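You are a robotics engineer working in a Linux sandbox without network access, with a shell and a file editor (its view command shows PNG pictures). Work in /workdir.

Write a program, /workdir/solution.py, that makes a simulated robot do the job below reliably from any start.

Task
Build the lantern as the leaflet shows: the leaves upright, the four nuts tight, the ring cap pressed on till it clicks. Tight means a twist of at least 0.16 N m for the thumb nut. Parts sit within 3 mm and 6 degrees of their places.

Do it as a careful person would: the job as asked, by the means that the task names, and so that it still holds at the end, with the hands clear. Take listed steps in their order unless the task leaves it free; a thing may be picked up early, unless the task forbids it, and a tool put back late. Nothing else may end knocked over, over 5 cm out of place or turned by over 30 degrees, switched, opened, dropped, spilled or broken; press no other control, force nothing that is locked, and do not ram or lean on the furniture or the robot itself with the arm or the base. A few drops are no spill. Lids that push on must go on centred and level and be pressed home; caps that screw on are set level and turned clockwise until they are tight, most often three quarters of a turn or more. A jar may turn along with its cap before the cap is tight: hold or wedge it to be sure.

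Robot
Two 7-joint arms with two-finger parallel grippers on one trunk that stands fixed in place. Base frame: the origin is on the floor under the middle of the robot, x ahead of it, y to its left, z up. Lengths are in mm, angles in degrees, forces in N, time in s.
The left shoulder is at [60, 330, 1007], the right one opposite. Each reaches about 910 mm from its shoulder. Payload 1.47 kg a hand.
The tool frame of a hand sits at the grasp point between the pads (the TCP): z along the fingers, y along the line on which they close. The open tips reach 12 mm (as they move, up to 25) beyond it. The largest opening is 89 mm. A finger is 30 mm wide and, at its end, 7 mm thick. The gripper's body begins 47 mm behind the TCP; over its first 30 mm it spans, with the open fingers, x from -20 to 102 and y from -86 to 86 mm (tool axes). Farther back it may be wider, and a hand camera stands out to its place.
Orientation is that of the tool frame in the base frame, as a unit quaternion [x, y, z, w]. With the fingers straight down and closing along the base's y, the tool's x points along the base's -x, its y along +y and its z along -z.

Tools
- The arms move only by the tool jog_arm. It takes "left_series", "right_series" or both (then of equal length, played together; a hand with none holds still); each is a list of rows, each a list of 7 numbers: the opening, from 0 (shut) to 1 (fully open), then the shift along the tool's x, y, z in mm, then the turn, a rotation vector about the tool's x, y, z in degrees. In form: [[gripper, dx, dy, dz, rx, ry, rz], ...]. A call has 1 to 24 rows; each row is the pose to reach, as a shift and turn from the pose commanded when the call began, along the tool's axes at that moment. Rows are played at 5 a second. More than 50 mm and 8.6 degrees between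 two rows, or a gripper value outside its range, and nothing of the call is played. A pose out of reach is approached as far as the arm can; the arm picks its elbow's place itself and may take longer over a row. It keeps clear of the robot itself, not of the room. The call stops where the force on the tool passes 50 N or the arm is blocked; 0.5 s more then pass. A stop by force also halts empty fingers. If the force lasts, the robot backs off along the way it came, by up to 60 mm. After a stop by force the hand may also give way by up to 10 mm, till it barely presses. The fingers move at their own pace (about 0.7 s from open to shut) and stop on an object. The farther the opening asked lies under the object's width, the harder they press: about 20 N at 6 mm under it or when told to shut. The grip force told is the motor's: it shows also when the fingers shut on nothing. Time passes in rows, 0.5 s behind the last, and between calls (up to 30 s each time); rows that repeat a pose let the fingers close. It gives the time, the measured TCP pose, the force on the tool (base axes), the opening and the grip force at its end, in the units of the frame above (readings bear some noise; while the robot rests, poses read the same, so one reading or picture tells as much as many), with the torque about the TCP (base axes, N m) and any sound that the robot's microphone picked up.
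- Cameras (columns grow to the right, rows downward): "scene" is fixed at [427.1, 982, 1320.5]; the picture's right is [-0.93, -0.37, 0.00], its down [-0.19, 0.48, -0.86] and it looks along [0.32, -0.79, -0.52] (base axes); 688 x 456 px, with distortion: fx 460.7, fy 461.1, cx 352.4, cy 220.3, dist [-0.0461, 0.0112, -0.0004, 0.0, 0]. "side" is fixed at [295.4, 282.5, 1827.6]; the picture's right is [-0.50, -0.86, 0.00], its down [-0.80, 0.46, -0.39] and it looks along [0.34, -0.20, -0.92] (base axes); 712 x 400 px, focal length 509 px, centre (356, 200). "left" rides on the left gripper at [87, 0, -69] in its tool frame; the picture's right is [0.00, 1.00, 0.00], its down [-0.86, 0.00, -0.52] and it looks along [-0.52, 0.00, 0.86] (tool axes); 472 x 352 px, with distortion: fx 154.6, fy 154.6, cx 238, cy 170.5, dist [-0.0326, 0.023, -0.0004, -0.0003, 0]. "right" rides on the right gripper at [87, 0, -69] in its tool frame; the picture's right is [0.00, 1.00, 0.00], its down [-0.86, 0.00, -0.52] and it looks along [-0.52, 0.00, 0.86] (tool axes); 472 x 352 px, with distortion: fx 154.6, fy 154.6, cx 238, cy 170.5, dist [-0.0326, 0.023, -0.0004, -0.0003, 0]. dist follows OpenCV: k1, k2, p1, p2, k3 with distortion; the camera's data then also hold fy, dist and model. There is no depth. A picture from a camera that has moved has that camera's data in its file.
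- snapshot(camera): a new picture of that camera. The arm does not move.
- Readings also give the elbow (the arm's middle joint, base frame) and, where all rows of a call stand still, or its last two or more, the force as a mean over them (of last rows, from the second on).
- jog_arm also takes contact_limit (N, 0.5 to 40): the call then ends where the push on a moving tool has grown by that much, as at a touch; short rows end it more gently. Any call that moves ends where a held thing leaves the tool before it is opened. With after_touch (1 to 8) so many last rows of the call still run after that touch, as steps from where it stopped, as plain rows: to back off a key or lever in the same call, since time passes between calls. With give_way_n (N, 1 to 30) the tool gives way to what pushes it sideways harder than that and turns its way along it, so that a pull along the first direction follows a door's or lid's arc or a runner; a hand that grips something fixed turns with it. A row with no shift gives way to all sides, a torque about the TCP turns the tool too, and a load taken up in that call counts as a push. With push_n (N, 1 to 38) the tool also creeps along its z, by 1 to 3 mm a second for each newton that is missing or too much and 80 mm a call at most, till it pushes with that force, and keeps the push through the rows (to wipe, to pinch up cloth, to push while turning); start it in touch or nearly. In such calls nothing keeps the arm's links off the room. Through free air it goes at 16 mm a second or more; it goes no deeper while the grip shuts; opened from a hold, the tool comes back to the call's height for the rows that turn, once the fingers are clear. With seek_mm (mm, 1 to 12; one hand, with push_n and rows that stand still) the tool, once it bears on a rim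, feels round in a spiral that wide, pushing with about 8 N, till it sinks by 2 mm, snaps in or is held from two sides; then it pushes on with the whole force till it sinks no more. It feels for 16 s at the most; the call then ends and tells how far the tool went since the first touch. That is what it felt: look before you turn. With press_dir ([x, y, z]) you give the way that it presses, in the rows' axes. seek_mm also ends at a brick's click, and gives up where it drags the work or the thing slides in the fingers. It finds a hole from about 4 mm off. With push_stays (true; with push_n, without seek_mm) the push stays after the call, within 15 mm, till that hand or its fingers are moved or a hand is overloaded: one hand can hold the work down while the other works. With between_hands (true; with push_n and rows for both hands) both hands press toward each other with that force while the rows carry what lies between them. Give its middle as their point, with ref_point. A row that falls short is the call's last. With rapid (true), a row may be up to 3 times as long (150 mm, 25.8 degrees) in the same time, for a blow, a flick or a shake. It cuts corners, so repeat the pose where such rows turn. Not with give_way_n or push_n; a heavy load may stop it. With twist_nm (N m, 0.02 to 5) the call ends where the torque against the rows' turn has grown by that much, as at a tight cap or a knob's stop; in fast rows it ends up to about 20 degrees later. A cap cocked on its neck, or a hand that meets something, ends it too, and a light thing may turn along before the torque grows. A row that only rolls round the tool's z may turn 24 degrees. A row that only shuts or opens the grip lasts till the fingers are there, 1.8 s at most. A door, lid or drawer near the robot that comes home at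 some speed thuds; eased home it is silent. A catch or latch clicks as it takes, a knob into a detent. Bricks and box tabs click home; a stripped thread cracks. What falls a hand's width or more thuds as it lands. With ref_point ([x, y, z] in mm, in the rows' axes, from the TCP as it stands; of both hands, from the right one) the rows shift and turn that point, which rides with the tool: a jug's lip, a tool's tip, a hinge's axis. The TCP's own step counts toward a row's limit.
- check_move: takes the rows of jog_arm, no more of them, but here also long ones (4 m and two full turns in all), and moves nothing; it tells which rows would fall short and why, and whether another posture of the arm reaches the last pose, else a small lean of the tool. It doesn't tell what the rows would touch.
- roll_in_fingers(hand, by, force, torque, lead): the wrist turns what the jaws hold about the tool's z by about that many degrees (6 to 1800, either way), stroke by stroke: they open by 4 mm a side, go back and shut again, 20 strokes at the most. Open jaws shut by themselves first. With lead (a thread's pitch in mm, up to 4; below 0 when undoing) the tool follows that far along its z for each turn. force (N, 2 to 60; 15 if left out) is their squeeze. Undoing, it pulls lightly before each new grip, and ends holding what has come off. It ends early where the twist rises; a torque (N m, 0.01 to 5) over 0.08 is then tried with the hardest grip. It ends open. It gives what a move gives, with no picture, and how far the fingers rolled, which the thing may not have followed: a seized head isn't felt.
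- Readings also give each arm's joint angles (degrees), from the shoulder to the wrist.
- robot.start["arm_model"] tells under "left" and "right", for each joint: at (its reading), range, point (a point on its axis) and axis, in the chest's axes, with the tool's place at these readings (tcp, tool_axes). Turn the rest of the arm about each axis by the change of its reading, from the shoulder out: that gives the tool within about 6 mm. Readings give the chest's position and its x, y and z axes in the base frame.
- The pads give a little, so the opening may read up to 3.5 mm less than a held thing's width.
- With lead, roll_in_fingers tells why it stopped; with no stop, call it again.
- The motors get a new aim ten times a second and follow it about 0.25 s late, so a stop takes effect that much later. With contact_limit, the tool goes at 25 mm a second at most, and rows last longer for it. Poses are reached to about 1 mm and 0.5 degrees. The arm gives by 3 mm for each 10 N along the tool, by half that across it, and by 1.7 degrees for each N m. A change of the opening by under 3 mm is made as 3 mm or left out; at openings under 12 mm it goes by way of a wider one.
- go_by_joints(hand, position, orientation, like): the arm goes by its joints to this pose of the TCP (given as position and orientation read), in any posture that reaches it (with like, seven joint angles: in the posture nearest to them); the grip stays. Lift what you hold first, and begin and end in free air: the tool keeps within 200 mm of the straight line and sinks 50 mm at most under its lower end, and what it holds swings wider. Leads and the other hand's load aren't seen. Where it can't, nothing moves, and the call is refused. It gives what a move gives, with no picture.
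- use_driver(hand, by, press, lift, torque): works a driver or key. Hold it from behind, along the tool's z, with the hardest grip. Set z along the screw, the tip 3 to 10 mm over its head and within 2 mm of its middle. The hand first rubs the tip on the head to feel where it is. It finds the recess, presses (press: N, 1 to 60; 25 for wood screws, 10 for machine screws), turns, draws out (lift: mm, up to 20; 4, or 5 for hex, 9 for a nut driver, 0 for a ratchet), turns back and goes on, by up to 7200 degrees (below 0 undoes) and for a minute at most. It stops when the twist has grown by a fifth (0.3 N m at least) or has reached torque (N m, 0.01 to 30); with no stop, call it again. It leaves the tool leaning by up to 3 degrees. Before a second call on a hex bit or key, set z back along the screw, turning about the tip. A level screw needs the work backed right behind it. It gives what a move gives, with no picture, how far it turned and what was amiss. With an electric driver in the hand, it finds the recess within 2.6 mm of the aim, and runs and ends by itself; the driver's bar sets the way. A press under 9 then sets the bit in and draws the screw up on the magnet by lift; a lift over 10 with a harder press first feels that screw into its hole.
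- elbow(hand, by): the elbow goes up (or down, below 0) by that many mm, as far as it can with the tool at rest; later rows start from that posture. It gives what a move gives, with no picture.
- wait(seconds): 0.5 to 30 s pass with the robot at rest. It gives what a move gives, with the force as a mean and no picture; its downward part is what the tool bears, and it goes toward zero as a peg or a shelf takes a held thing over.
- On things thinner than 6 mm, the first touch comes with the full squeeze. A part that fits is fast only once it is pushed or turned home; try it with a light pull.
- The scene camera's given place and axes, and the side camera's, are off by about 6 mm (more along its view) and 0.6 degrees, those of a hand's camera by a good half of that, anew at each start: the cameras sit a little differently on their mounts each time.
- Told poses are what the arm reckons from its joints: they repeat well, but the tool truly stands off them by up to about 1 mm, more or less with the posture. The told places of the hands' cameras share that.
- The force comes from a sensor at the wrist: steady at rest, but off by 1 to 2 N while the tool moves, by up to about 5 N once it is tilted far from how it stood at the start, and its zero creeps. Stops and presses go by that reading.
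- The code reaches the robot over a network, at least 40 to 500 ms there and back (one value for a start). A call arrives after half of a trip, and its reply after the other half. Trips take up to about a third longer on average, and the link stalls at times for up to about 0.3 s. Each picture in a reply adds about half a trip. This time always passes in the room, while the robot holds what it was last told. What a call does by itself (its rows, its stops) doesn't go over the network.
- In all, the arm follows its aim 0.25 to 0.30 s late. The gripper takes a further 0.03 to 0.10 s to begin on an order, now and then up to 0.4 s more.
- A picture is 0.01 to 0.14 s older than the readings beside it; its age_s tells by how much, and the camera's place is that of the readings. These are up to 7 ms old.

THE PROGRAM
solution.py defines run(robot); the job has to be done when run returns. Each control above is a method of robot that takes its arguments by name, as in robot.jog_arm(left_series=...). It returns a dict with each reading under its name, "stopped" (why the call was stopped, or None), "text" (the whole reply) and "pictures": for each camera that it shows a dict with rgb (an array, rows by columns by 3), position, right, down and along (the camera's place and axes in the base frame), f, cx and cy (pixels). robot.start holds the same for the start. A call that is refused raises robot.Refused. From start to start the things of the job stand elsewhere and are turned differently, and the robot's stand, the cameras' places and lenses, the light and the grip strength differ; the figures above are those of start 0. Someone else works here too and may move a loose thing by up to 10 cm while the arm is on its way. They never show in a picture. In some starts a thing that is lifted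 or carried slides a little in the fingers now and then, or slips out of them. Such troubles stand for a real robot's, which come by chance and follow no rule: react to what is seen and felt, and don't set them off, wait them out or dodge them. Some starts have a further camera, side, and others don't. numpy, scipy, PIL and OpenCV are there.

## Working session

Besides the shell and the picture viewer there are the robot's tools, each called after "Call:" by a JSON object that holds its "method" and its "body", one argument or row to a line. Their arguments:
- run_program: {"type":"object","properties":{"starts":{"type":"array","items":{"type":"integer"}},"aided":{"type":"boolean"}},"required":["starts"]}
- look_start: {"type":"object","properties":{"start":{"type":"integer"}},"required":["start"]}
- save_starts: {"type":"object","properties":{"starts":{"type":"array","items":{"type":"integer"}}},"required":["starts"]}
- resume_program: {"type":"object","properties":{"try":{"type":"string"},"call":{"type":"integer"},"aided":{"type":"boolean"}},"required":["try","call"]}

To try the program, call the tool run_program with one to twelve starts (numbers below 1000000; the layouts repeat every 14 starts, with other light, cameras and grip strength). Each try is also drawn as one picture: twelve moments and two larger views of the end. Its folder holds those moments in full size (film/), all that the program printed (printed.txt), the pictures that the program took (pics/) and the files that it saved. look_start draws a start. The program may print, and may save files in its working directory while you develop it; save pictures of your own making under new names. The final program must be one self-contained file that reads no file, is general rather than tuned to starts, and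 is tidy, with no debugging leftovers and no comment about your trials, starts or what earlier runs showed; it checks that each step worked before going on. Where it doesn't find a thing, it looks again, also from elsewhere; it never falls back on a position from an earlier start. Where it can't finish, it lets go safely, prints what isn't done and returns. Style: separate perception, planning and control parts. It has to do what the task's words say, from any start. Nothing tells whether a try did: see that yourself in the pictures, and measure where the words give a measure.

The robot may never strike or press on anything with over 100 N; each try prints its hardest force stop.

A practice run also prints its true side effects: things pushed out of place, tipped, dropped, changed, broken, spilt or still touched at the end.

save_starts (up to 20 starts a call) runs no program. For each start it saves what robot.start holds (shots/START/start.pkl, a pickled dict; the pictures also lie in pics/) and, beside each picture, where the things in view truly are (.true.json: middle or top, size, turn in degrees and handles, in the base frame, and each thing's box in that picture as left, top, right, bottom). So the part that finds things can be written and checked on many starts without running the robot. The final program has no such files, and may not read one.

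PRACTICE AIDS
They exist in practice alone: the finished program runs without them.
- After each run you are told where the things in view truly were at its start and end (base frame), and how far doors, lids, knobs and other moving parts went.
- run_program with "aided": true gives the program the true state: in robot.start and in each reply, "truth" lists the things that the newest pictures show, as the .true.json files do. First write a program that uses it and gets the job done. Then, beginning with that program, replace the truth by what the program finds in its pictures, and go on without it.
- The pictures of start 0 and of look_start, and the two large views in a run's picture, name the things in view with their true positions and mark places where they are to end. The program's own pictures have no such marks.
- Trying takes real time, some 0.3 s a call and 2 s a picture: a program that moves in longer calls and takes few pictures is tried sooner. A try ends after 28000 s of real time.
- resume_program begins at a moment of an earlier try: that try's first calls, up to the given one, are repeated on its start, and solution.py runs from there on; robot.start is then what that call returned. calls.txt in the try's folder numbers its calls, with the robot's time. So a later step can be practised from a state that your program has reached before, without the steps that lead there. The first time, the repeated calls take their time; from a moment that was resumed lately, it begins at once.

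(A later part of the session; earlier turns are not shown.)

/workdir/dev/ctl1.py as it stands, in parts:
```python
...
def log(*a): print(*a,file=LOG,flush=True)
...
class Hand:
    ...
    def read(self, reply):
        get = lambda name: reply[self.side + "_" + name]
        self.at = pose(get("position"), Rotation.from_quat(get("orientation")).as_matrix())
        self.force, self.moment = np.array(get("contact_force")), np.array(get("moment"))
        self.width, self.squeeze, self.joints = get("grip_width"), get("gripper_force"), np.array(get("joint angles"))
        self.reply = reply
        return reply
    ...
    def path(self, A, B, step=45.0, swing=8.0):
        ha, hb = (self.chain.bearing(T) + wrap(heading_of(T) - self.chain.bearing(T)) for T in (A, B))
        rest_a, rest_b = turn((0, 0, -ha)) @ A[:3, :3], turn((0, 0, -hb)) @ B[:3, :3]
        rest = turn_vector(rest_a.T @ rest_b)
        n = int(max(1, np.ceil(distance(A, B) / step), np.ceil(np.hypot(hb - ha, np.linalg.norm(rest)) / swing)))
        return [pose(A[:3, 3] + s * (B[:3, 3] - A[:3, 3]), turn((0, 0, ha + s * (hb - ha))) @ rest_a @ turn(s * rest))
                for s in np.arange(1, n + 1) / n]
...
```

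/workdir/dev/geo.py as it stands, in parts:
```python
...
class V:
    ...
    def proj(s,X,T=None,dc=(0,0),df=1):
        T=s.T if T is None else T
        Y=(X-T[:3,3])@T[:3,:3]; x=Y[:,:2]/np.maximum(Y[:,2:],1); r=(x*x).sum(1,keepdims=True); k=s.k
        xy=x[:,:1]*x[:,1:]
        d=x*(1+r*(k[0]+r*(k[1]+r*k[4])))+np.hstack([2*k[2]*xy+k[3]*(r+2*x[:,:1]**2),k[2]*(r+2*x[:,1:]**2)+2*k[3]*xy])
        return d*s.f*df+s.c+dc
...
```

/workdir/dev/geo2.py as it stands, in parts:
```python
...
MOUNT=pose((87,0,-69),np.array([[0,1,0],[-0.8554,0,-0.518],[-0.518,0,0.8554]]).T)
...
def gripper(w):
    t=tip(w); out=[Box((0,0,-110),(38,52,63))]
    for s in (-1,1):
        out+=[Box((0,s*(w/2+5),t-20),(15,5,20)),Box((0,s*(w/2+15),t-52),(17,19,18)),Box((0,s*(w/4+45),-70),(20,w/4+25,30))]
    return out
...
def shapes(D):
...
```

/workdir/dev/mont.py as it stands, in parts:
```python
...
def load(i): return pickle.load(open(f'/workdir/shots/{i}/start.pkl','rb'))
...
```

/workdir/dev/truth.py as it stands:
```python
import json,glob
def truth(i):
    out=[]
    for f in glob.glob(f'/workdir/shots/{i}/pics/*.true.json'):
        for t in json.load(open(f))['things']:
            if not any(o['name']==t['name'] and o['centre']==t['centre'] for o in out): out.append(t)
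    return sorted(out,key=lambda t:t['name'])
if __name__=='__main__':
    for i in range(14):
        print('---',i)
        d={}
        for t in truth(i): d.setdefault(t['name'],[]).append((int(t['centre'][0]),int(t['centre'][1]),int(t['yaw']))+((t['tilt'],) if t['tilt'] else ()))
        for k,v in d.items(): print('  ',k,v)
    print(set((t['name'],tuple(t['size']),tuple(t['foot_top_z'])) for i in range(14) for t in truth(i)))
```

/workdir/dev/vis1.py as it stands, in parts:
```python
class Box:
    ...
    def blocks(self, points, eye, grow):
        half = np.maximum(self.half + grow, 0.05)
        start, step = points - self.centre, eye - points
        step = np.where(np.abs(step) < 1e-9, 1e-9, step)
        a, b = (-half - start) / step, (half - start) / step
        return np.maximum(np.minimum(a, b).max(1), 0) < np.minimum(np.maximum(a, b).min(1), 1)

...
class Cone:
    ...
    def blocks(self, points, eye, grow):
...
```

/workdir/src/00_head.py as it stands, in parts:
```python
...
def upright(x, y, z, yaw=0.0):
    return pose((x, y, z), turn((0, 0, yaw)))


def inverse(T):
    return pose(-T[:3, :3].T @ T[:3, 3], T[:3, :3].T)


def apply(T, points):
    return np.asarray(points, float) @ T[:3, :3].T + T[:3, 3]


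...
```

Call:
{"method": "run_program", "body": {
  "starts": [1,2,3,4,5,6,7,8,9,11],
  "aided": true
}}

```text
start 1: the program ran to its end; ended at 46 s after 29 calls; force stops 0; side effects: none; picture: runs/004_start1/film.png
truly, at the start (base frame, mm): lantern base middle [716.0, 207.0, 822.0], turned -170.0 degrees; candle dish middle [616.0, 603.0, 750.0], turned -146.0 degrees; lantern candle middle [510.0, 205.0, 778.0], turned -144.0 degrees; corner post middle [686.0, -229.0, 808.0], turned 103.0 degrees; leaf pane middle [736.0, 563.0, 805.0], turned 3.0 degrees; corner post middle [701.0, -293.0, 808.0], turned 103.0 degrees; leaf pane middle [738.0, 515.0, 805.0], turned 3.0 degrees; corner post middle [758.0, -212.0, 808.0], turned 103.0 degrees; leaf pane middle [740.0, 467.0, 805.0], turned 3.0 degrees; corner post middle [773.0, -277.0, 808.0], turned 103.0 degrees; leaf pane middle [742.0, 419.0, 805.0], turned 3.0 degrees; lantern roof middle [741.0, -65.0, 774.0], turned -96.0 degrees; ring cap middle [551.0, 499.0, 767.0], turned 60.0 degrees; thumb nut middle [588.0, 290.0, 748.0], turned -49.0 degrees; thumb nut middle [599.0, 139.0, 748.0], turned -95.0 degrees; thumb nut middle [553.0, 118.0, 748.0], turned 99.0 degrees
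truly, at the end (base frame, mm): lantern base middle [716.0, 207.0, 822.0], turned -170.0 degrees; candle dish middle [616.0, 603.0, 750.0], turned -146.0 degrees; lantern candle middle [510.0, 205.0, 778.0], turned -144.0 degrees; corner post middle [686.0, -229.0, 808.0], turned 103.0 degrees; leaf pane middle [736.0, 563.0, 805.0], turned 3.0 degrees; corner post middle [701.0, -293.0, 808.0], turned 103.0 degrees; leaf pane middle [738.0, 515.0, 805.0], turned 3.0 degrees; corner post middle [758.0, -212.0, 808.0], turned 103.0 degrees; leaf pane middle [740.0, 467.0, 805.0], turned 3.0 degrees; corner post middle [773.0, -277.0, 808.0], turned 103.0 degrees; leaf pane middle [742.0, 419.0, 805.0], turned 3.0 degrees; lantern roof middle [741.0, -65.0, 774.0], turned -96.0 degrees; ring cap middle [551.0, 499.0, 767.0], turned 60.0 degrees; thumb nut middle [588.0, 290.0, 748.0], turned -49.0 degrees; thumb nut middle [599.0, 139.0, 748.0], turned -95.0 degrees; thumb nut middle [553.0, 118.0, 748.0], turned 99.0 degrees

start 2: the program ran to its end; ended at 53 s after 29 calls; force stops 0; side effects: none; picture: runs/004_start2/film.png
truly, at the start (base frame, mm): lantern base middle [795.0, -19.0, 822.0], turned 47.0 degrees; candle dish middle [634.0, 96.0, 750.0], turned -124.0 degrees; lantern candle middle [579.0, 283.0, 778.0], turned -100.0 degrees; corner post middle [577.0, -408.0, 808.0], turned 115.0 degrees; leaf pane middle [689.0, 365.0, 805.0], turned 12.0 degrees; corner post middle [605.0, -468.0, 808.0], turned 115.0 degrees; leaf pane middle [699.0, 318.0, 805.0], turned 12.0 degrees; corner post middle [643.0, -377.0, 808.0], turned 115.0 degrees; leaf pane middle [710.0, 271.0, 805.0], turned 12.0 degrees; corner post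 middle [672.0, -436.0, 808.0], turned 115.0 degrees; leaf pane middle [720.0, 224.0, 805.0], turned 12.0 degrees; lantern roof middle [590.0, -207.0, 774.0], turned -91.0 degrees; ring cap middle [569.0, 373.0, 767.0], turned 173.0 degrees; thumb nut middle [517.0, -33.0, 748.0], turned 109.0 degrees; thumb nut middle [655.0, 22.0, 748.0], turned 151.0 degrees; thumb nut middle [532.0, 75.0, 748.0], turned 102.0 degrees
truly, at the end (base frame, mm): lantern base middle [795.0, -19.0, 822.0], turned 47.0 degrees; candle dish middle [634.0, 96.0, 750.0], turned -124.0 degrees; lantern candle middle [579.0, 283.0, 778.0], turned -100.0 degrees; corner post middle [577.0, -408.0, 808.0], turned 115.0 degrees; leaf pane middle [689.0, 365.0, 805.0], turned 12.0 degrees; corner post middle [605.0, -468.0, 808.0], turned 115.0 degrees; leaf pane middle [699.0, 318.0, 805.0], turned 12.0 degrees; corner post middle [643.0, -377.0, 808.0], turned 115.0 degrees; leaf pane middle [710.0, 271.0, 805.0], turned 12.0 degrees; corner post middle [672.0, -436.0, 808.0], turned 115.0 degrees; leaf pane middle [720.0, 224.0, 805.0], turned 12.0 degrees; lantern roof middle [590.0, -207.0, 774.0], turned -91.0 degrees; ring cap middle [569.0, 373.0, 767.0], turned 173.0 degrees; thumb nut middle [517.0, -33.0, 748.0], turned 109.0 degrees; thumb nut middle [655.0, 22.0, 748.0], turned 151.0 degrees; thumb nut middle [532.0, 75.0, 748.0], turned 102.0 degrees

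start 3: the program ran to its end; ended at 41 s after 29 calls; force stops 0; side effects: none; picture: runs/004_start3/film.png
truly, at the start (base frame, mm): lantern base middle [752.0, 56.0, 822.0], turned 45.0 degrees; candle dish middle [567.0, 81.0, 750.0], turned -83.0 degrees; lantern candle middle [599.0, 147.0, 778.0], turned 1.0 degrees; corner post middle [614.0, -376.0, 808.0], turned 86.0 degrees; leaf pane middle [683.0, 369.0, 805.0], turned -1.0 degrees; corner post middle [609.0, -442.0, 808.0], turned 86.0 degrees; leaf pane middle [682.0, 321.0, 805.0], turned -1.0 degrees; corner post middle [688.0, -381.0, 808.0], turned 86.0 degrees; leaf pane middle [682.0, 273.0, 805.0], turned -1.0 degrees; corner post middle [683.0, -447.0, 808.0], turned 86.0 degrees; leaf pane middle [681.0, 225.0, 805.0], turned -1.0 degrees; lantern roof middle [620.0, -233.0, 774.0], turned -83.0 degrees; ring cap middle [557.0, 340.0, 767.0], turned 76.0 degrees; thumb nut middle [577.0, -45.0, 748.0], turned 65.0 degrees; thumb nut middle [536.0, -112.0, 748.0], turned -54.0 degrees; thumb nut middle [645.0, -90.0, 748.0], turned -104.0 degrees
truly, at the end (base frame, mm): lantern base middle [752.0, 56.0, 822.0], turned 45.0 degrees; candle dish middle [567.0, 81.0, 750.0], turned -83.0 degrees; lantern candle middle [599.0, 147.0, 778.0], turned 1.0 degrees; corner post middle [614.0, -376.0, 808.0], turned 86.0 degrees; leaf pane middle [683.0, 369.0, 805.0], turned -1.0 degrees; corner post middle [609.0, -442.0, 808.0], turned 86.0 degrees; leaf pane middle [682.0, 321.0, 805.0], turned -1.0 degrees; corner post middle [688.0, -381.0, 808.0], turned 86.0 degrees; leaf pane middle [682.0, 273.0, 805.0], turned -1.0 degrees; corner post middle [683.0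, -447.0, 808.0], turned 86.0 degrees; leaf pane middle [681.0, 225.0, 805.0], turned -1.0 degrees; lantern roof middle [620.0, -233.0, 774.0], turned -83.0 degrees; ring cap middle [557.0, 340.0, 767.0], turned 76.0 degrees; thumb nut middle [577.0, -45.0, 748.0], turned 65.0 degrees; thumb nut middle [536.0, -112.0, 748.0], turned -54.0 degrees; thumb nut middle [645.0, -90.0, 748.0], turned -104.0 degrees

start 4: the program ran to its end; ended at 49 s after 29 calls; force stops 0; side effects: none; picture: runs/004_start4/film.png
truly, at the start (base frame, mm): lantern base middle [787.0, 30.0, 822.0], turned -33.0 degrees; candle dish middle [511.0, 160.0, 750.0], turned 10.0 degrees; lantern candle middle [708.0, 453.0, 778.0], turned 122.0 degrees; corner post middle [617.0, -406.0, 808.0], turned 99.0 degrees; leaf pane middle [671.0, 346.0, 805.0], turned -11.0 degrees; corner post middle [627.0, -471.0, 808.0], turned 99.0 degrees; leaf pane middle [662.0, 299.0, 805.0], turned -11.0 degrees; corner post middle [690.0, -395.0, 808.0], turned 99.0 degrees; leaf pane middle [653.0, 252.0, 805.0], turned -11.0 degrees; corner post middle [700.0, -460.0, 808.0], turned 99.0 degrees; leaf pane middle [643.0, 205.0, 805.0], turned -11.0 degrees; lantern roof middle [596.0, -224.0, 774.0], turned -89.0 degrees; ring cap middle [564.0, 520.0, 767.0], turned 99.0 degrees; thumb nut middle [610.0, 27.0, 748.0], turned 142.0 degrees; thumb nut middle [537.0, 41.0, 748.0], turned -133.0 degrees; thumb nut middle [759.0, -134.0, 748.0], turned 56.0 degrees
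truly, at the end (base frame, mm): lantern base middle [787.0, 30.0, 822.0], turned -33.0 degrees; candle dish middle [511.0, 160.0, 750.0], turned 10.0 degrees; lantern candle middle [708.0, 453.0, 778.0], turned 122.0 degrees; corner post middle [617.0, -406.0, 808.0], turned 99.0 degrees; leaf pane middle [671.0, 346.0, 805.0], turned -11.0 degrees; corner post middle [627.0, -471.0, 808.0], turned 99.0 degrees; leaf pane middle [662.0, 299.0, 805.0], turned -11.0 degrees; corner post middle [690.0, -395.0, 808.0], turned 99.0 degrees; leaf pane middle [653.0, 252.0, 805.0], turned -11.0 degrees; corner post middle [700.0, -460.0, 808.0], turned 99.0 degrees; leaf pane middle [643.0, 205.0, 805.0], turned -11.0 degrees; lantern roof middle [596.0, -224.0, 774.0], turned -89.0 degrees; ring cap middle [564.0, 520.0, 767.0], turned 99.0 degrees; thumb nut middle [610.0, 27.0, 748.0], turned 142.0 degrees; thumb nut middle [537.0, 41.0, 748.0], turned -133.0 degrees; thumb nut middle [759.0, -134.0, 748.0], turned 56.0 degrees

start 5: the program ran to its end; ended at 44 s after 29 calls; force stops 0; side effects: none; picture: runs/004_start5/film.png
truly, at the start (base frame, mm): lantern base middle [708.0, 77.0, 822.0], turned 16.0 degrees; candle dish middle [881.0, 159.0, 750.0], turned -74.0 degrees; lantern candle middle [531.0, 595.0, 778.0], turned 158.0 degrees; corner post middle [682.0, -272.0, 808.0], turned 54.0 degrees; leaf pane middle [601.0, 439.0, 805.0], turned -6.0 degrees; corner post middle [643.0, -325.0, 808.0], turned 54.0 degrees; leaf pane middle [596.0, 391.0, 805.0], turned -6.0 degrees; corner post middle [741.0, -316.0, 808.0], turned 54.0 degrees; leaf pane middle [591.0, 344.0, 805.0], turned -6.0 degrees; corner post middle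 [702.0, -369.0, 808.0], turned 54.0 degrees; leaf pane middle [586.0, 296.0, 805.0], turned -6.0 degrees; lantern roof middle [624.0, -132.0, 774.0], turned -95.0 degrees; ring cap middle [614.0, 544.0, 767.0], turned -163.0 degrees; thumb nut middle [721.0, 362.0, 748.0], turned -53.0 degrees; thumb nut middle [533.0, 112.0, 748.0], turned 93.0 degrees; thumb nut middle [527.0, 9.0, 748.0], turned -23.0 degrees
truly, at the end (base frame, mm): lantern base middle [708.0, 77.0, 822.0], turned 16.0 degrees; candle dish middle [881.0, 159.0, 750.0], turned -74.0 degrees; lantern candle middle [531.0, 595.0, 778.0], turned 158.0 degrees; corner post middle [682.0, -272.0, 808.0], turned 54.0 degrees; leaf pane middle [601.0, 439.0, 805.0], turned -6.0 degrees; corner post middle [643.0, -325.0, 808.0], turned 54.0 degrees; leaf pane middle [596.0, 391.0, 805.0], turned -6.0 degrees; corner post middle [741.0, -316.0, 808.0], turned 54.0 degrees; leaf pane middle [591.0, 344.0, 805.0], turned -6.0 degrees; corner post middle [702.0, -369.0, 808.0], turned 54.0 degrees; leaf pane middle [586.0, 296.0, 805.0], turned -6.0 degrees; lantern roof middle [624.0, -132.0, 774.0], turned -95.0 degrees; ring cap middle [614.0, 544.0, 767.0], turned -163.0 degrees; thumb nut middle [721.0, 362.0, 748.0], turned -53.0 degrees; thumb nut middle [533.0, 112.0, 748.0], turned 93.0 degrees; thumb nut middle [527.0, 9.0, 748.0], turned -23.0 degrees

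start 6: the program ran to its end; ended at 43 s after 29 calls; force stops 0; side effects: none; picture: runs/004_start6/film.png
truly, at the start (base frame, mm): lantern base middle [725.0, 140.0, 822.0], turned -74.0 degrees; candle dish middle [638.0, 295.0, 750.0], turned 79.0 degrees; lantern candle middle [564.0, 483.0, 778.0], turned -20.0 degrees; corner post middle [607.0, -240.0, 808.0], turned 96.0 degrees; leaf pane middle [679.0, 523.0, 805.0], turned 31.0 degrees; corner post middle [614.0, -305.0, 808.0], turned 96.0 degrees; leaf pane middle [703.0, 482.0, 805.0], turned 31.0 degrees; corner post middle [680.0, -232.0, 808.0], turned 96.0 degrees; leaf pane middle [728.0, 441.0, 805.0], turned 31.0 degrees; corner post middle [687.0, -297.0, 808.0], turned 96.0 degrees; leaf pane middle [753.0, 400.0, 805.0], turned 31.0 degrees; lantern roof middle [676.0, -98.0, 774.0], turned 82.0 degrees; ring cap middle [565.0, 629.0, 767.0], turned -81.0 degrees; thumb nut middle [508.0, 528.0, 748.0], turned -2.0 degrees; thumb nut middle [537.0, 227.0, 748.0], turned -57.0 degrees; thumb nut middle [570.0, 158.0, 748.0], turned 118.0 degrees
truly, at the end (base frame, mm): lantern base middle [725.0, 140.0, 822.0], turned -74.0 degrees; candle dish middle [638.0, 295.0, 750.0], turned 79.0 degrees; lantern candle middle [564.0, 483.0, 778.0], turned -20.0 degrees; corner post middle [607.0, -240.0, 808.0], turned 96.0 degrees; leaf pane middle [679.0, 523.0, 805.0], turned 31.0 degrees; corner post middle [614.0, -305.0, 808.0], turned 96.0 degrees; leaf pane middle [703.0, 482.0, 805.0], turned 31.0 degrees; corner post middle [680.0, -232.0, 808.0], turned 96.0 degrees; leaf pane middle [728.0, 441.0, 805.0], turned 31.0 degrees; corner post middle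 [687.0, -297.0, 808.0], turned 96.0 degrees; leaf pane middle [753.0, 400.0, 805.0], turned 31.0 degrees; lantern roof middle [676.0, -98.0, 774.0], turned 82.0 degrees; ring cap middle [565.0, 629.0, 767.0], turned -81.0 degrees; thumb nut middle [508.0, 528.0, 748.0], turned -2.0 degrees; thumb nut middle [537.0, 227.0, 748.0], turned -57.0 degrees; thumb nut middle [570.0, 158.0, 748.0], turned 118.0 degrees

start 7: the program ran to its end; ended at 41 s after 29 calls; force stops 0; side effects: none; picture: runs/004_start7/film.png
truly, at the start (base frame, mm): lantern base middle [596.0, -64.0, 822.0], turned 166.0 degrees; candle dish middle [735.0, 649.0, 750.0], turned 121.0 degrees; lantern candle middle [767.0, 238.0, 778.0], turned 160.0 degrees; corner post middle [655.0, -220.0, 808.0], turned 58.0 degrees; leaf pane middle [680.0, 511.0, 805.0], turned 0.0 degrees; corner post middle [620.0, -276.0, 808.0], turned 58.0 degrees; leaf pane middle [680.0, 463.0, 805.0], turned 0.0 degrees; corner post middle [718.0, -259.0, 808.0], turned 58.0 degrees; leaf pane middle [680.0, 415.0, 805.0], turned 0.0 degrees; corner post middle [683.0, -315.0, 808.0], turned 58.0 degrees; leaf pane middle [680.0, 367.0, 805.0], turned 0.0 degrees; lantern roof middle [843.0, -38.0, 774.0], turned -55.0 degrees; ring cap middle [537.0, 398.0, 767.0], turned 50.0 degrees; thumb nut middle [592.0, 90.0, 748.0], turned 27.0 degrees; thumb nut middle [705.0, 240.0, 748.0], turned 62.0 degrees; thumb nut middle [550.0, 320.0, 748.0], turned 6.0 degrees
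truly, at the end (base frame, mm): lantern base middle [596.0, -64.0, 822.0], turned 166.0 degrees; candle dish middle [735.0, 649.0, 750.0], turned 121.0 degrees; lantern candle middle [767.0, 238.0, 778.0], turned 160.0 degrees; corner post middle [655.0, -220.0, 808.0], turned 58.0 degrees; leaf pane middle [680.0, 511.0, 805.0], turned 0.0 degrees; corner post middle [620.0, -276.0, 808.0], turned 58.0 degrees; leaf pane middle [680.0, 463.0, 805.0], turned 0.0 degrees; corner post middle [718.0, -259.0, 808.0], turned 58.0 degrees; leaf pane middle [680.0, 415.0, 805.0], turned 0.0 degrees; corner post middle [683.0, -315.0, 808.0], turned 58.0 degrees; leaf pane middle [680.0, 367.0, 805.0], turned 0.0 degrees; lantern roof middle [843.0, -38.0, 774.0], turned -55.0 degrees; ring cap middle [537.0, 398.0, 767.0], turned 50.0 degrees; thumb nut middle [592.0, 90.0, 748.0], turned 27.0 degrees; thumb nut middle [705.0, 240.0, 748.0], turned 62.0 degrees; thumb nut middle [550.0, 320.0, 748.0], turned 6.0 degrees

start 8: the program ran to its end; ended at 43 s after 29 calls; force stops 0; side effects: none; picture: runs/004_start8/film.png
truly, at the start (base frame, mm): lantern base middle [877.0, 54.0, 822.0], turned -40.0 degrees; candle dish middle [592.0, 205.0, 750.0], turned -100.0 degrees; lantern candle middle [613.0, 282.0, 778.0], turned 0.0 degrees; corner post middle [596.0, -376.0, 808.0], turned 80.0 degrees; leaf pane middle [735.0, 362.0, 805.0], turned 7.0 degrees; corner post middle [585.0, -441.0, 808.0], turned 80.0 degrees; leaf pane middle [741.0, 314.0, 805.0], turned 7.0 degrees; corner post middle [669.0, -389.0, 808.0], turned 80.0 degrees; leaf pane middle [747.0, 267.0, 805.0], turned 7.0 degrees; corner post middle [657.0,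 -454.0, 808.0], turned 80.0 degrees; leaf pane middle [753.0, 219.0, 805.0], turned 7.0 degrees; lantern roof middle [675.0, -211.0, 774.0], turned -179.0 degrees; ring cap middle [623.0, 441.0, 767.0], turned 90.0 degrees; thumb nut middle [685.0, -38.0, 748.0], turned 13.0 degrees; thumb nut middle [624.0, 126.0, 748.0], turned -47.0 degrees; thumb nut middle [715.0, 25.0, 748.0], turned 49.0 degrees
truly, at the end (base frame, mm): lantern base middle [877.0, 54.0, 822.0], turned -40.0 degrees; candle dish middle [592.0, 205.0, 750.0], turned -100.0 degrees; lantern candle middle [613.0, 282.0, 778.0], turned 0.0 degrees; corner post middle [596.0, -376.0, 808.0], turned 80.0 degrees; leaf pane middle [735.0, 362.0, 805.0], turned 7.0 degrees; corner post middle [585.0, -441.0, 808.0], turned 80.0 degrees; leaf pane middle [741.0, 314.0, 805.0], turned 7.0 degrees; corner post middle [669.0, -389.0, 808.0], turned 80.0 degrees; leaf pane middle [747.0, 267.0, 805.0], turned 7.0 degrees; corner post middle [657.0, -454.0, 808.0], turned 80.0 degrees; leaf pane middle [753.0, 219.0, 805.0], turned 7.0 degrees; lantern roof middle [675.0, -211.0, 774.0], turned -179.0 degrees; ring cap middle [623.0, 441.0, 767.0], turned 90.0 degrees; thumb nut middle [685.0, -38.0, 748.0], turned 13.0 degrees; thumb nut middle [624.0, 126.0, 748.0], turned -47.0 degrees; thumb nut middle [715.0, 25.0, 748.0], turned 49.0 degrees

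start 9: the program ran to its end; ended at 45 s after 29 calls; force stops 0; side effects: none; picture: runs/004_start9/film.png
truly, at the start (base frame, mm): lantern base middle [680.0, 128.0, 822.0], turned 170.0 degrees; candle dish middle [570.0, 307.0, 750.0], turned -91.0 degrees; lantern candle middle [672.0, 622.0, 778.0], turned 160.0 degrees; corner post middle [699.0, -246.0, 808.0], turned 114.0 degrees; leaf pane middle [672.0, 544.0, 805.0], turned 0.0 degrees; corner post middle [726.0, -306.0, 808.0], turned 114.0 degrees; leaf pane middle [671.0, 496.0, 805.0], turned 0.0 degrees; corner post middle [766.0, -216.0, 808.0], turned 114.0 degrees; leaf pane middle [671.0, 448.0, 805.0], turned 0.0 degrees; corner post middle [793.0, -276.0, 808.0], turned 114.0 degrees; leaf pane middle [671.0, 400.0, 805.0], turned 0.0 degrees; lantern roof middle [740.0, -66.0, 774.0], turned -85.0 degrees; ring cap middle [559.0, 444.0, 767.0], turned 16.0 degrees; thumb nut middle [655.0, 326.0, 748.0], turned -30.0 degrees; thumb nut middle [548.0, 188.0, 748.0], turned 27.0 degrees; thumb nut middle [761.0, 249.0, 748.0], turned -79.0 degrees
truly, at the end (base frame, mm): lantern base middle [680.0, 128.0, 822.0], turned 170.0 degrees; candle dish middle [570.0, 307.0, 750.0], turned -91.0 degrees; lantern candle middle [672.0, 622.0, 778.0], turned 160.0 degrees; corner post middle [699.0, -246.0, 808.0], turned 114.0 degrees; leaf pane middle [672.0, 544.0, 805.0], turned 0.0 degrees; corner post middle [726.0, -306.0, 808.0], turned 114.0 degrees; leaf pane middle [671.0, 496.0, 805.0], turned 0.0 degrees; corner post middle [766.0, -216.0, 808.0], turned 114.0 degrees; leaf pane middle [671.0, 448.0, 805.0], turned 0.0 degrees; corner post middle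 [793.0, -276.0, 808.0], turned 114.0 degrees; leaf pane middle [671.0, 400.0, 805.0], turned 0.0 degrees; lantern roof middle [740.0, -66.0, 774.0], turned -85.0 degrees; ring cap middle [559.0, 444.0, 767.0], turned 16.0 degrees; thumb nut middle [655.0, 326.0, 748.0], turned -30.0 degrees; thumb nut middle [548.0, 188.0, 748.0], turned 27.0 degrees; thumb nut middle [761.0, 249.0, 748.0], turned -79.0 degrees

start 11: the program ran to its end; ended at 54 s after 29 calls; force stops 0; side effects: none; picture: runs/004_start11/film.png
truly, at the start (base frame, mm): lantern base middle [799.0, 147.0, 822.0], turned 0.0 degrees; candle dish middle [543.0, 138.0, 750.0], turned 79.0 degrees; lantern candle middle [599.0, 386.0, 778.0], turned -65.0 degrees; corner post middle [530.0, -160.0, 808.0], turned 98.0 degrees; leaf pane middle [752.0, 470.0, 805.0], turned -11.0 degrees; corner post middle [540.0, -225.0, 808.0], turned 98.0 degrees; leaf pane middle [744.0, 423.0, 805.0], turned -11.0 degrees; corner post middle [604.0, -149.0, 808.0], turned 98.0 degrees; leaf pane middle [735.0, 376.0, 805.0], turned -11.0 degrees; corner post middle [613.0, -215.0, 808.0], turned 98.0 degrees; leaf pane middle [726.0, 329.0, 805.0], turned -11.0 degrees; lantern roof middle [897.0, -91.0, 774.0], turned 170.0 degrees; ring cap middle [629.0, 602.0, 767.0], turned 88.0 degrees; thumb nut middle [679.0, 242.0, 748.0], turned 92.0 degrees; thumb nut middle [546.0, 65.0, 748.0], turned 166.0 degrees; thumb nut middle [592.0, 220.0, 748.0], turned -64.0 degrees
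truly, at the end (base frame, mm): lantern base middle [799.0, 147.0, 822.0], turned 0.0 degrees; candle dish middle [543.0, 138.0, 750.0], turned 79.0 degrees; lantern candle middle [599.0, 386.0, 778.0], turned -65.0 degrees; corner post middle [530.0, -160.0, 808.0], turned 98.0 degrees; leaf pane middle [752.0, 470.0, 805.0], turned -11.0 degrees; corner post middle [540.0, -225.0, 808.0], turned 98.0 degrees; leaf pane middle [744.0, 423.0, 805.0], turned -11.0 degrees; corner post middle [604.0, -149.0, 808.0], turned 98.0 degrees; leaf pane middle [735.0, 376.0, 805.0], turned -11.0 degrees; corner post middle [613.0, -215.0, 808.0], turned 98.0 degrees; leaf pane middle [726.0, 329.0, 805.0], turned -11.0 degrees; lantern roof middle [897.0, -91.0, 774.0], turned 170.0 degrees; ring cap middle [629.0, 602.0, 767.0], turned 88.0 degrees; thumb nut middle [679.0, 242.0, 748.0], turned 92.0 degrees; thumb nut middle [546.0, 65.0, 748.0], turned 166.0 degrees; thumb nut middle [592.0, 220.0, 748.0], turned -64.0 degrees
```

```bash
cd /workdir; head -30 runs/004_start8/log.txt; python3 - <<'EOF'
import pickle,cv2,numpy as np
ims=[]
for s,ks in ((8,(0,2,4,7)),(11,(0,4,7,8)),(5,(2,4,5,7)),(9,(1,3,6,8))):
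    d=pickle.load(open(f'runs/004_start{s}/survey.pkl','rb'))
    ims.append(np.hstack([d[k][1]['rgb'][:300,:,::-1] for k in ks]))
cv2.imwrite('view/a.png',np.vstack(ims))
EOF
```

```text
 l t 4.8 [ 430.4  399.8 1050.2] d [ 0.4 -0.2  0.2] [-0.11  0.   -0.34] F [-0.1 -0.3  0.2] M [ 0.03 -0.01  0.  ] w 88.7 0.1
 r t 9.3 [ 429.9 -400.4 1050.3] d [-0.1 -0.4  0.3] [ 0.11 -0.11  0.23] F [-0.5 -0.1  0.2] M [ 0.02 -0.06 -0.02] w 88.7 0.0
 l t 11.4 [540.2 590.6 970.1] d [0.2 0.6 0.1] [-0.06  0.13  0.2 ] F [ 0.3 -0.1 -0.1] M [0.02 0.03 0.01] w 88.7 0.0
[-17.9  -0.3 -10.9 126.3   2.9  29.3  -5.8]
 l t 14.2 [640.2 450.5 959.5] d [ 0.2  0.5 -0.5] [0.09 0.16 0.15] F [ 0.5 -0.2 -0.1] M [ 0.03  0.07 -0.01] w 88.7 0.0
[-13.9  20.1  -0.9  93.6  10.   61.6 -64. ]
 l t 16.4 [699.9 300.  970. ] d [-0.1  0.   0. ] [-0.16 -0.02  0.1 ] F [ 0.7 -0.2 -0.4] M [0.02 0.07 0.  ] w 88.7 0.1
[  3.4  16.8  -1.6 104.2   7.1  34.4 -12.9]
 l t 19.1 [600.5 219.7 960.6] d [ 0.5 -0.3  0.6] [-0.19  0.16  0.1 ] F [0.1 0.1 0.1] M [-0.02  0.01  0.  ] w 88.7 0.1
[ 23.6  12.9  -9.7 103.6  -7.7  59.6  68. ]
 l t 22.2 [680.2  80.3 970.6] d [0.2 0.3 0.6] [-0.22  0.01 -0.05] F [ 1.1 -0.4 -0.5] M [ 0.03  0.11 -0.01] w 88.7 0.1
[ 14.1  20.    8.3 102.6  -1.4  27.5  -2.7]
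 l t 26.3 [ 430.2  400.  1050.1] d [0.2 0.  0.1] [ 0.23 -0.11  0.11] F [ 0.   0.  -0.1] M [ 0.   -0.01  0.  ] w 88.7 0.0
 r t 28.1 [ 540.4 -399.5  970.3] d [0.4 0.5 0.3] [ 0.04 -0.09  0.16] F [-0.6 -0.2 -0.1] M [ 0.02 -0.07  0.02] w 88.7 0.1
[-16.5 -11.4  10.  137.3 -11.3  30.5  27.2]
 r t 31.0 [ 640.1 -330.6  960. ] d [ 0.1 -0.6  0. ] [0.26 0.17 0.02] F [-0.6 -0.1 -0.4] M [ 0.01 -0.07 -0.02] w 88.7 0.1
[ -9.8  16.6   8.1  99.3   6.2  57.8 -50.2]
 r t 33.4 [ 720.1 -179.9  970.2] d [0.1 0.1 0.2] [ 0.06 -0.02 -0.01] F [-0.5 -0.4 -0.1] M [ 0.03 -0.05  0.01] w 88.7 0.1
[ 11.3  21.5   2.  100.4  -4.4  28.3   6.2]
 r t 36.1 [ 599.9 -130.3  960.1] d [-0.1 -0.3  0.1] [-0.13 -0.19  0.22] F [-0.2 -0.3  0.1] M [ 0.06 -0.01  0.  ] w 88.7 0.1
[31.1 18.5 -8.5 95.6 -7.9 63.3 76.4]
 r t 39.3 [540.2 -20.3 969.9] d [ 0.2 -0.3 -0.1] [ 0.02 -0.1   0.03] F [-0.1 -0.4 -0.4] M [ 0.04 -0.01  0.  ] w 88.7 0.0
[ 29.8   4.1   3.3 121.   -3.2  29.9   5.4]
 r t 43.1 [ 429.9 -400.  1050.4] d [-0.1  0.   0.4] [-0.23 -0.11  0.23] F [-0.6 -0.3 -0.5] M [ 0.05 -0.08 -0.01] w 88.7 0.1
```

View /workdir/view/a.png

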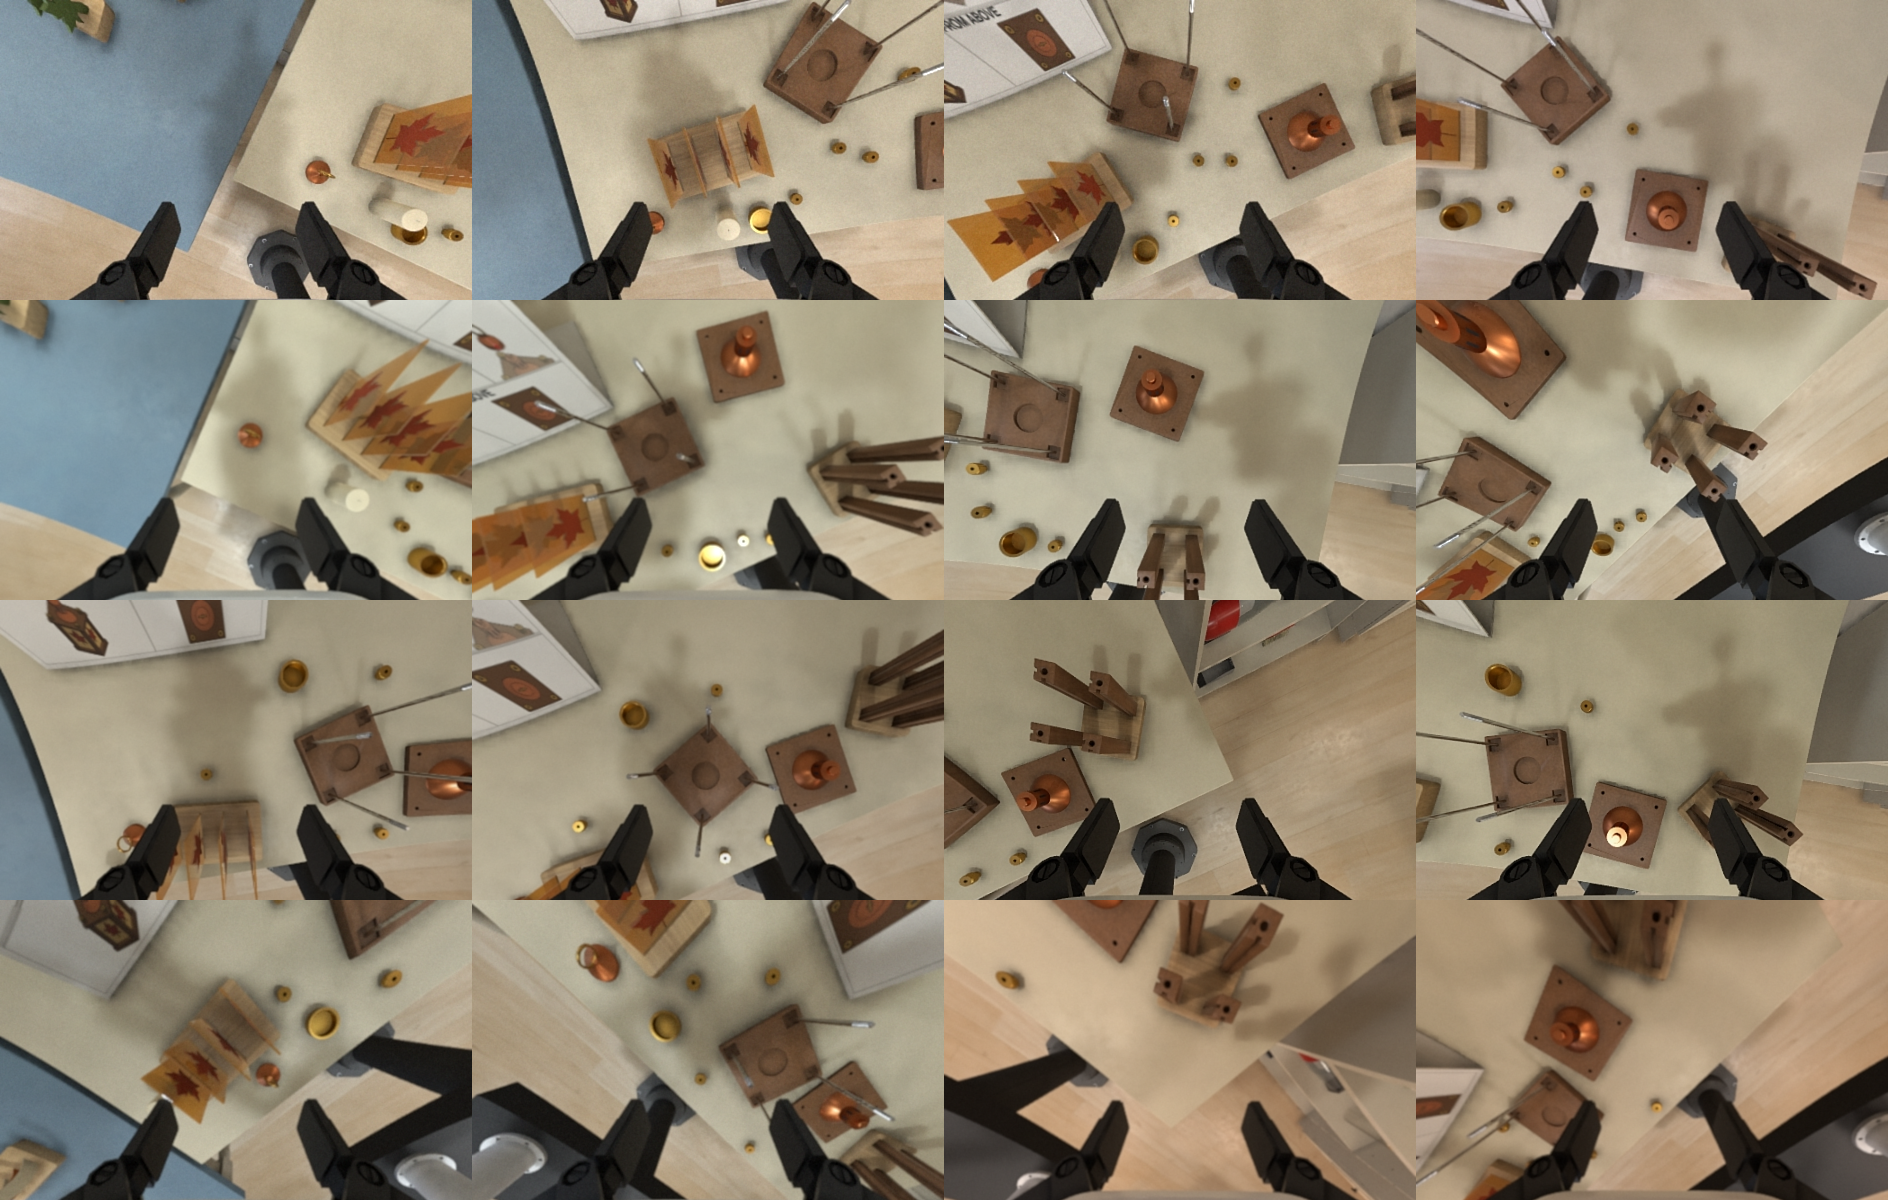

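```bash
cd /workdir; cat > /tmp/t.py <<'EOF'
exec(open('/workdir/dev/geo2.py').read()); sys.path.insert(0,'dev')
from truth import truth
S=shapes(D); nm={'lantern base':'base','lantern roof':'roof','corner post':'post','thumb nut':'nut','candle dish':'dish','lantern candle':'candle','ring cap':'cap','leaf pane':'pane'}
ring=lambda r,z,n=12:[(r*np.cos(t),r*np.sin(t),z) for t in np.arange(n)*2*np.pi/n]
pts={'base':ring(45,22),'roof':ring(60,10),'post':[(a*7,b*7,125) for a in(-1,1) for b in (-1,1)],'nut':ring(7,15,6),'dish':ring(12,5)+ring(24.5,20),'candle':ring(12,70),'cap':ring(17,15),'pane':[(a,0,z) for a in(-40,40) for z in (30,70,100)]}
col={'base':(0,0,0),'roof':(80,80,80),'post':(255,0,0),'nut':(0,200,200),'dish':(0,160,0),'candle':(255,0,255),'cap':(0,0,255),'pane':(0,128,255),'table':(200,200,0)}
im=np.full((700,1400,3),255,np.uint8); st={}
for s in (1,2,3,4,5,6,7,8,9,11):
    B=[(nm[t['name']],upright(*t['centre'][:2],t['foot_top_z'][0],t['yaw'])) for t in truth(s)]
    for side,pic in pickle.load(open(f'runs/004_start{s}/survey.pkl','rb'))[:10]:
        v=V(side,pic); eye=v.T[:3,3]; I=inverse(v.T@inverse(MOUNT))
        def get(X,own=-1):
            uv=v.proj(X); ok=((X-eye)@v.T[:3,2]>20)&(uv[:,0]>8)&(uv[:,0]<464)&(uv[:,1]>8)&(uv[:,1]<280)
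            for so in gripper(88.8)[1:]: ok&=~so.blocks(apply(I,X),apply(I,eye),3)
            for j,(n,P) in enumerate(B):
                if j!=own:
                    for so in S[n][0]: ok&=~so.blocks(apply(inverse(P),X),apply(inverse(P),eye),6)
            u=uv[ok].round().astype(int); return np.log(v.img[u[:,1],u[:,0]]+6)
        G=np.array([(x,y,740.) for x in range(520,900,20) for y in range(-400,500,20)]); t=get(G); ref=np.median(t,0)
        for j,(n,P) in list(enumerate(B))+[(-1,('table',None))]:
            c=(get(apply(P,pts[n]),j) if j>=0 else t[::12])-ref
            for r,g,b in c:
                st.setdefault(n,[]).append((r-g,g-b,g))
                cv2.circle(im,(int(150+(r-g)*600),int(600-(g-b)*400)),1,col[n],-1)
                cv2.circle(im,(int(850+(r-g)*600),int(200-(g)*280)),1,col[n],-1)
for n,v in st.items(): print(n,np.percentile(v,[5,25,50,75,95],axis=0).T.round(2).tolist())
EOF
python3 /tmp/t.py
```

```text
dish [[-0.02, 0.16, 0.23, 0.28, 0.39], [0.02, 0.41, 0.6, 0.73, 1.05], [-1.08, -0.78, -0.55, -0.19, 0.35]]
base [[0.16, 0.21, 0.23, 0.25, 0.27], [0.04, 0.1, 0.13, 0.16, 0.19], [-0.86, -0.7, -0.64, -0.57, -0.47]]
pane [[0.13, 0.21, 0.26, 0.31, 0.39], [0.13, 0.22, 0.33, 0.45, 0.62], [-0.74, -0.59, -0.5, -0.42, -0.26]]
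cap [[0.1, 0.31, 0.45, 0.5, 0.54], [0.03, 0.24, 0.36, 0.42, 0.49], [-0.98, -0.86, -0.73, -0.5, -0.19]]
nut [[-0.01, 0.12, 0.19, 0.23, 0.28], [-0.01, 0.3, 0.47, 0.57, 0.73], [-0.85, -0.6, -0.4, -0.09, 0.26]]
table [[-0.02, -0.01, 0.0, 0.01, 0.11], [-0.03, -0.01, 0.0, 0.02, 0.11], [-0.46, -0.12, -0.0, 0.06, 0.13]]
candle [[-0.01, -0.0, 0.01, 0.02, 0.03], [-0.01, -0.0, 0.01, 0.03, 0.06], [-0.09, 0.03, 0.18, 0.23, 0.28]]
roof [[0.17, 0.21, 0.24, 0.25, 0.3], [0.02, 0.1, 0.14, 0.17, 0.21], [-0.99, -0.74, -0.68, -0.62, -0.49]]
post [[0.09, 0.2, 0.24, 0.26, 0.29], [0.0, 0.09, 0.14, 0.18, 0.23], [-1.06, -0.87, -0.74, -0.62, -0.35]]
```

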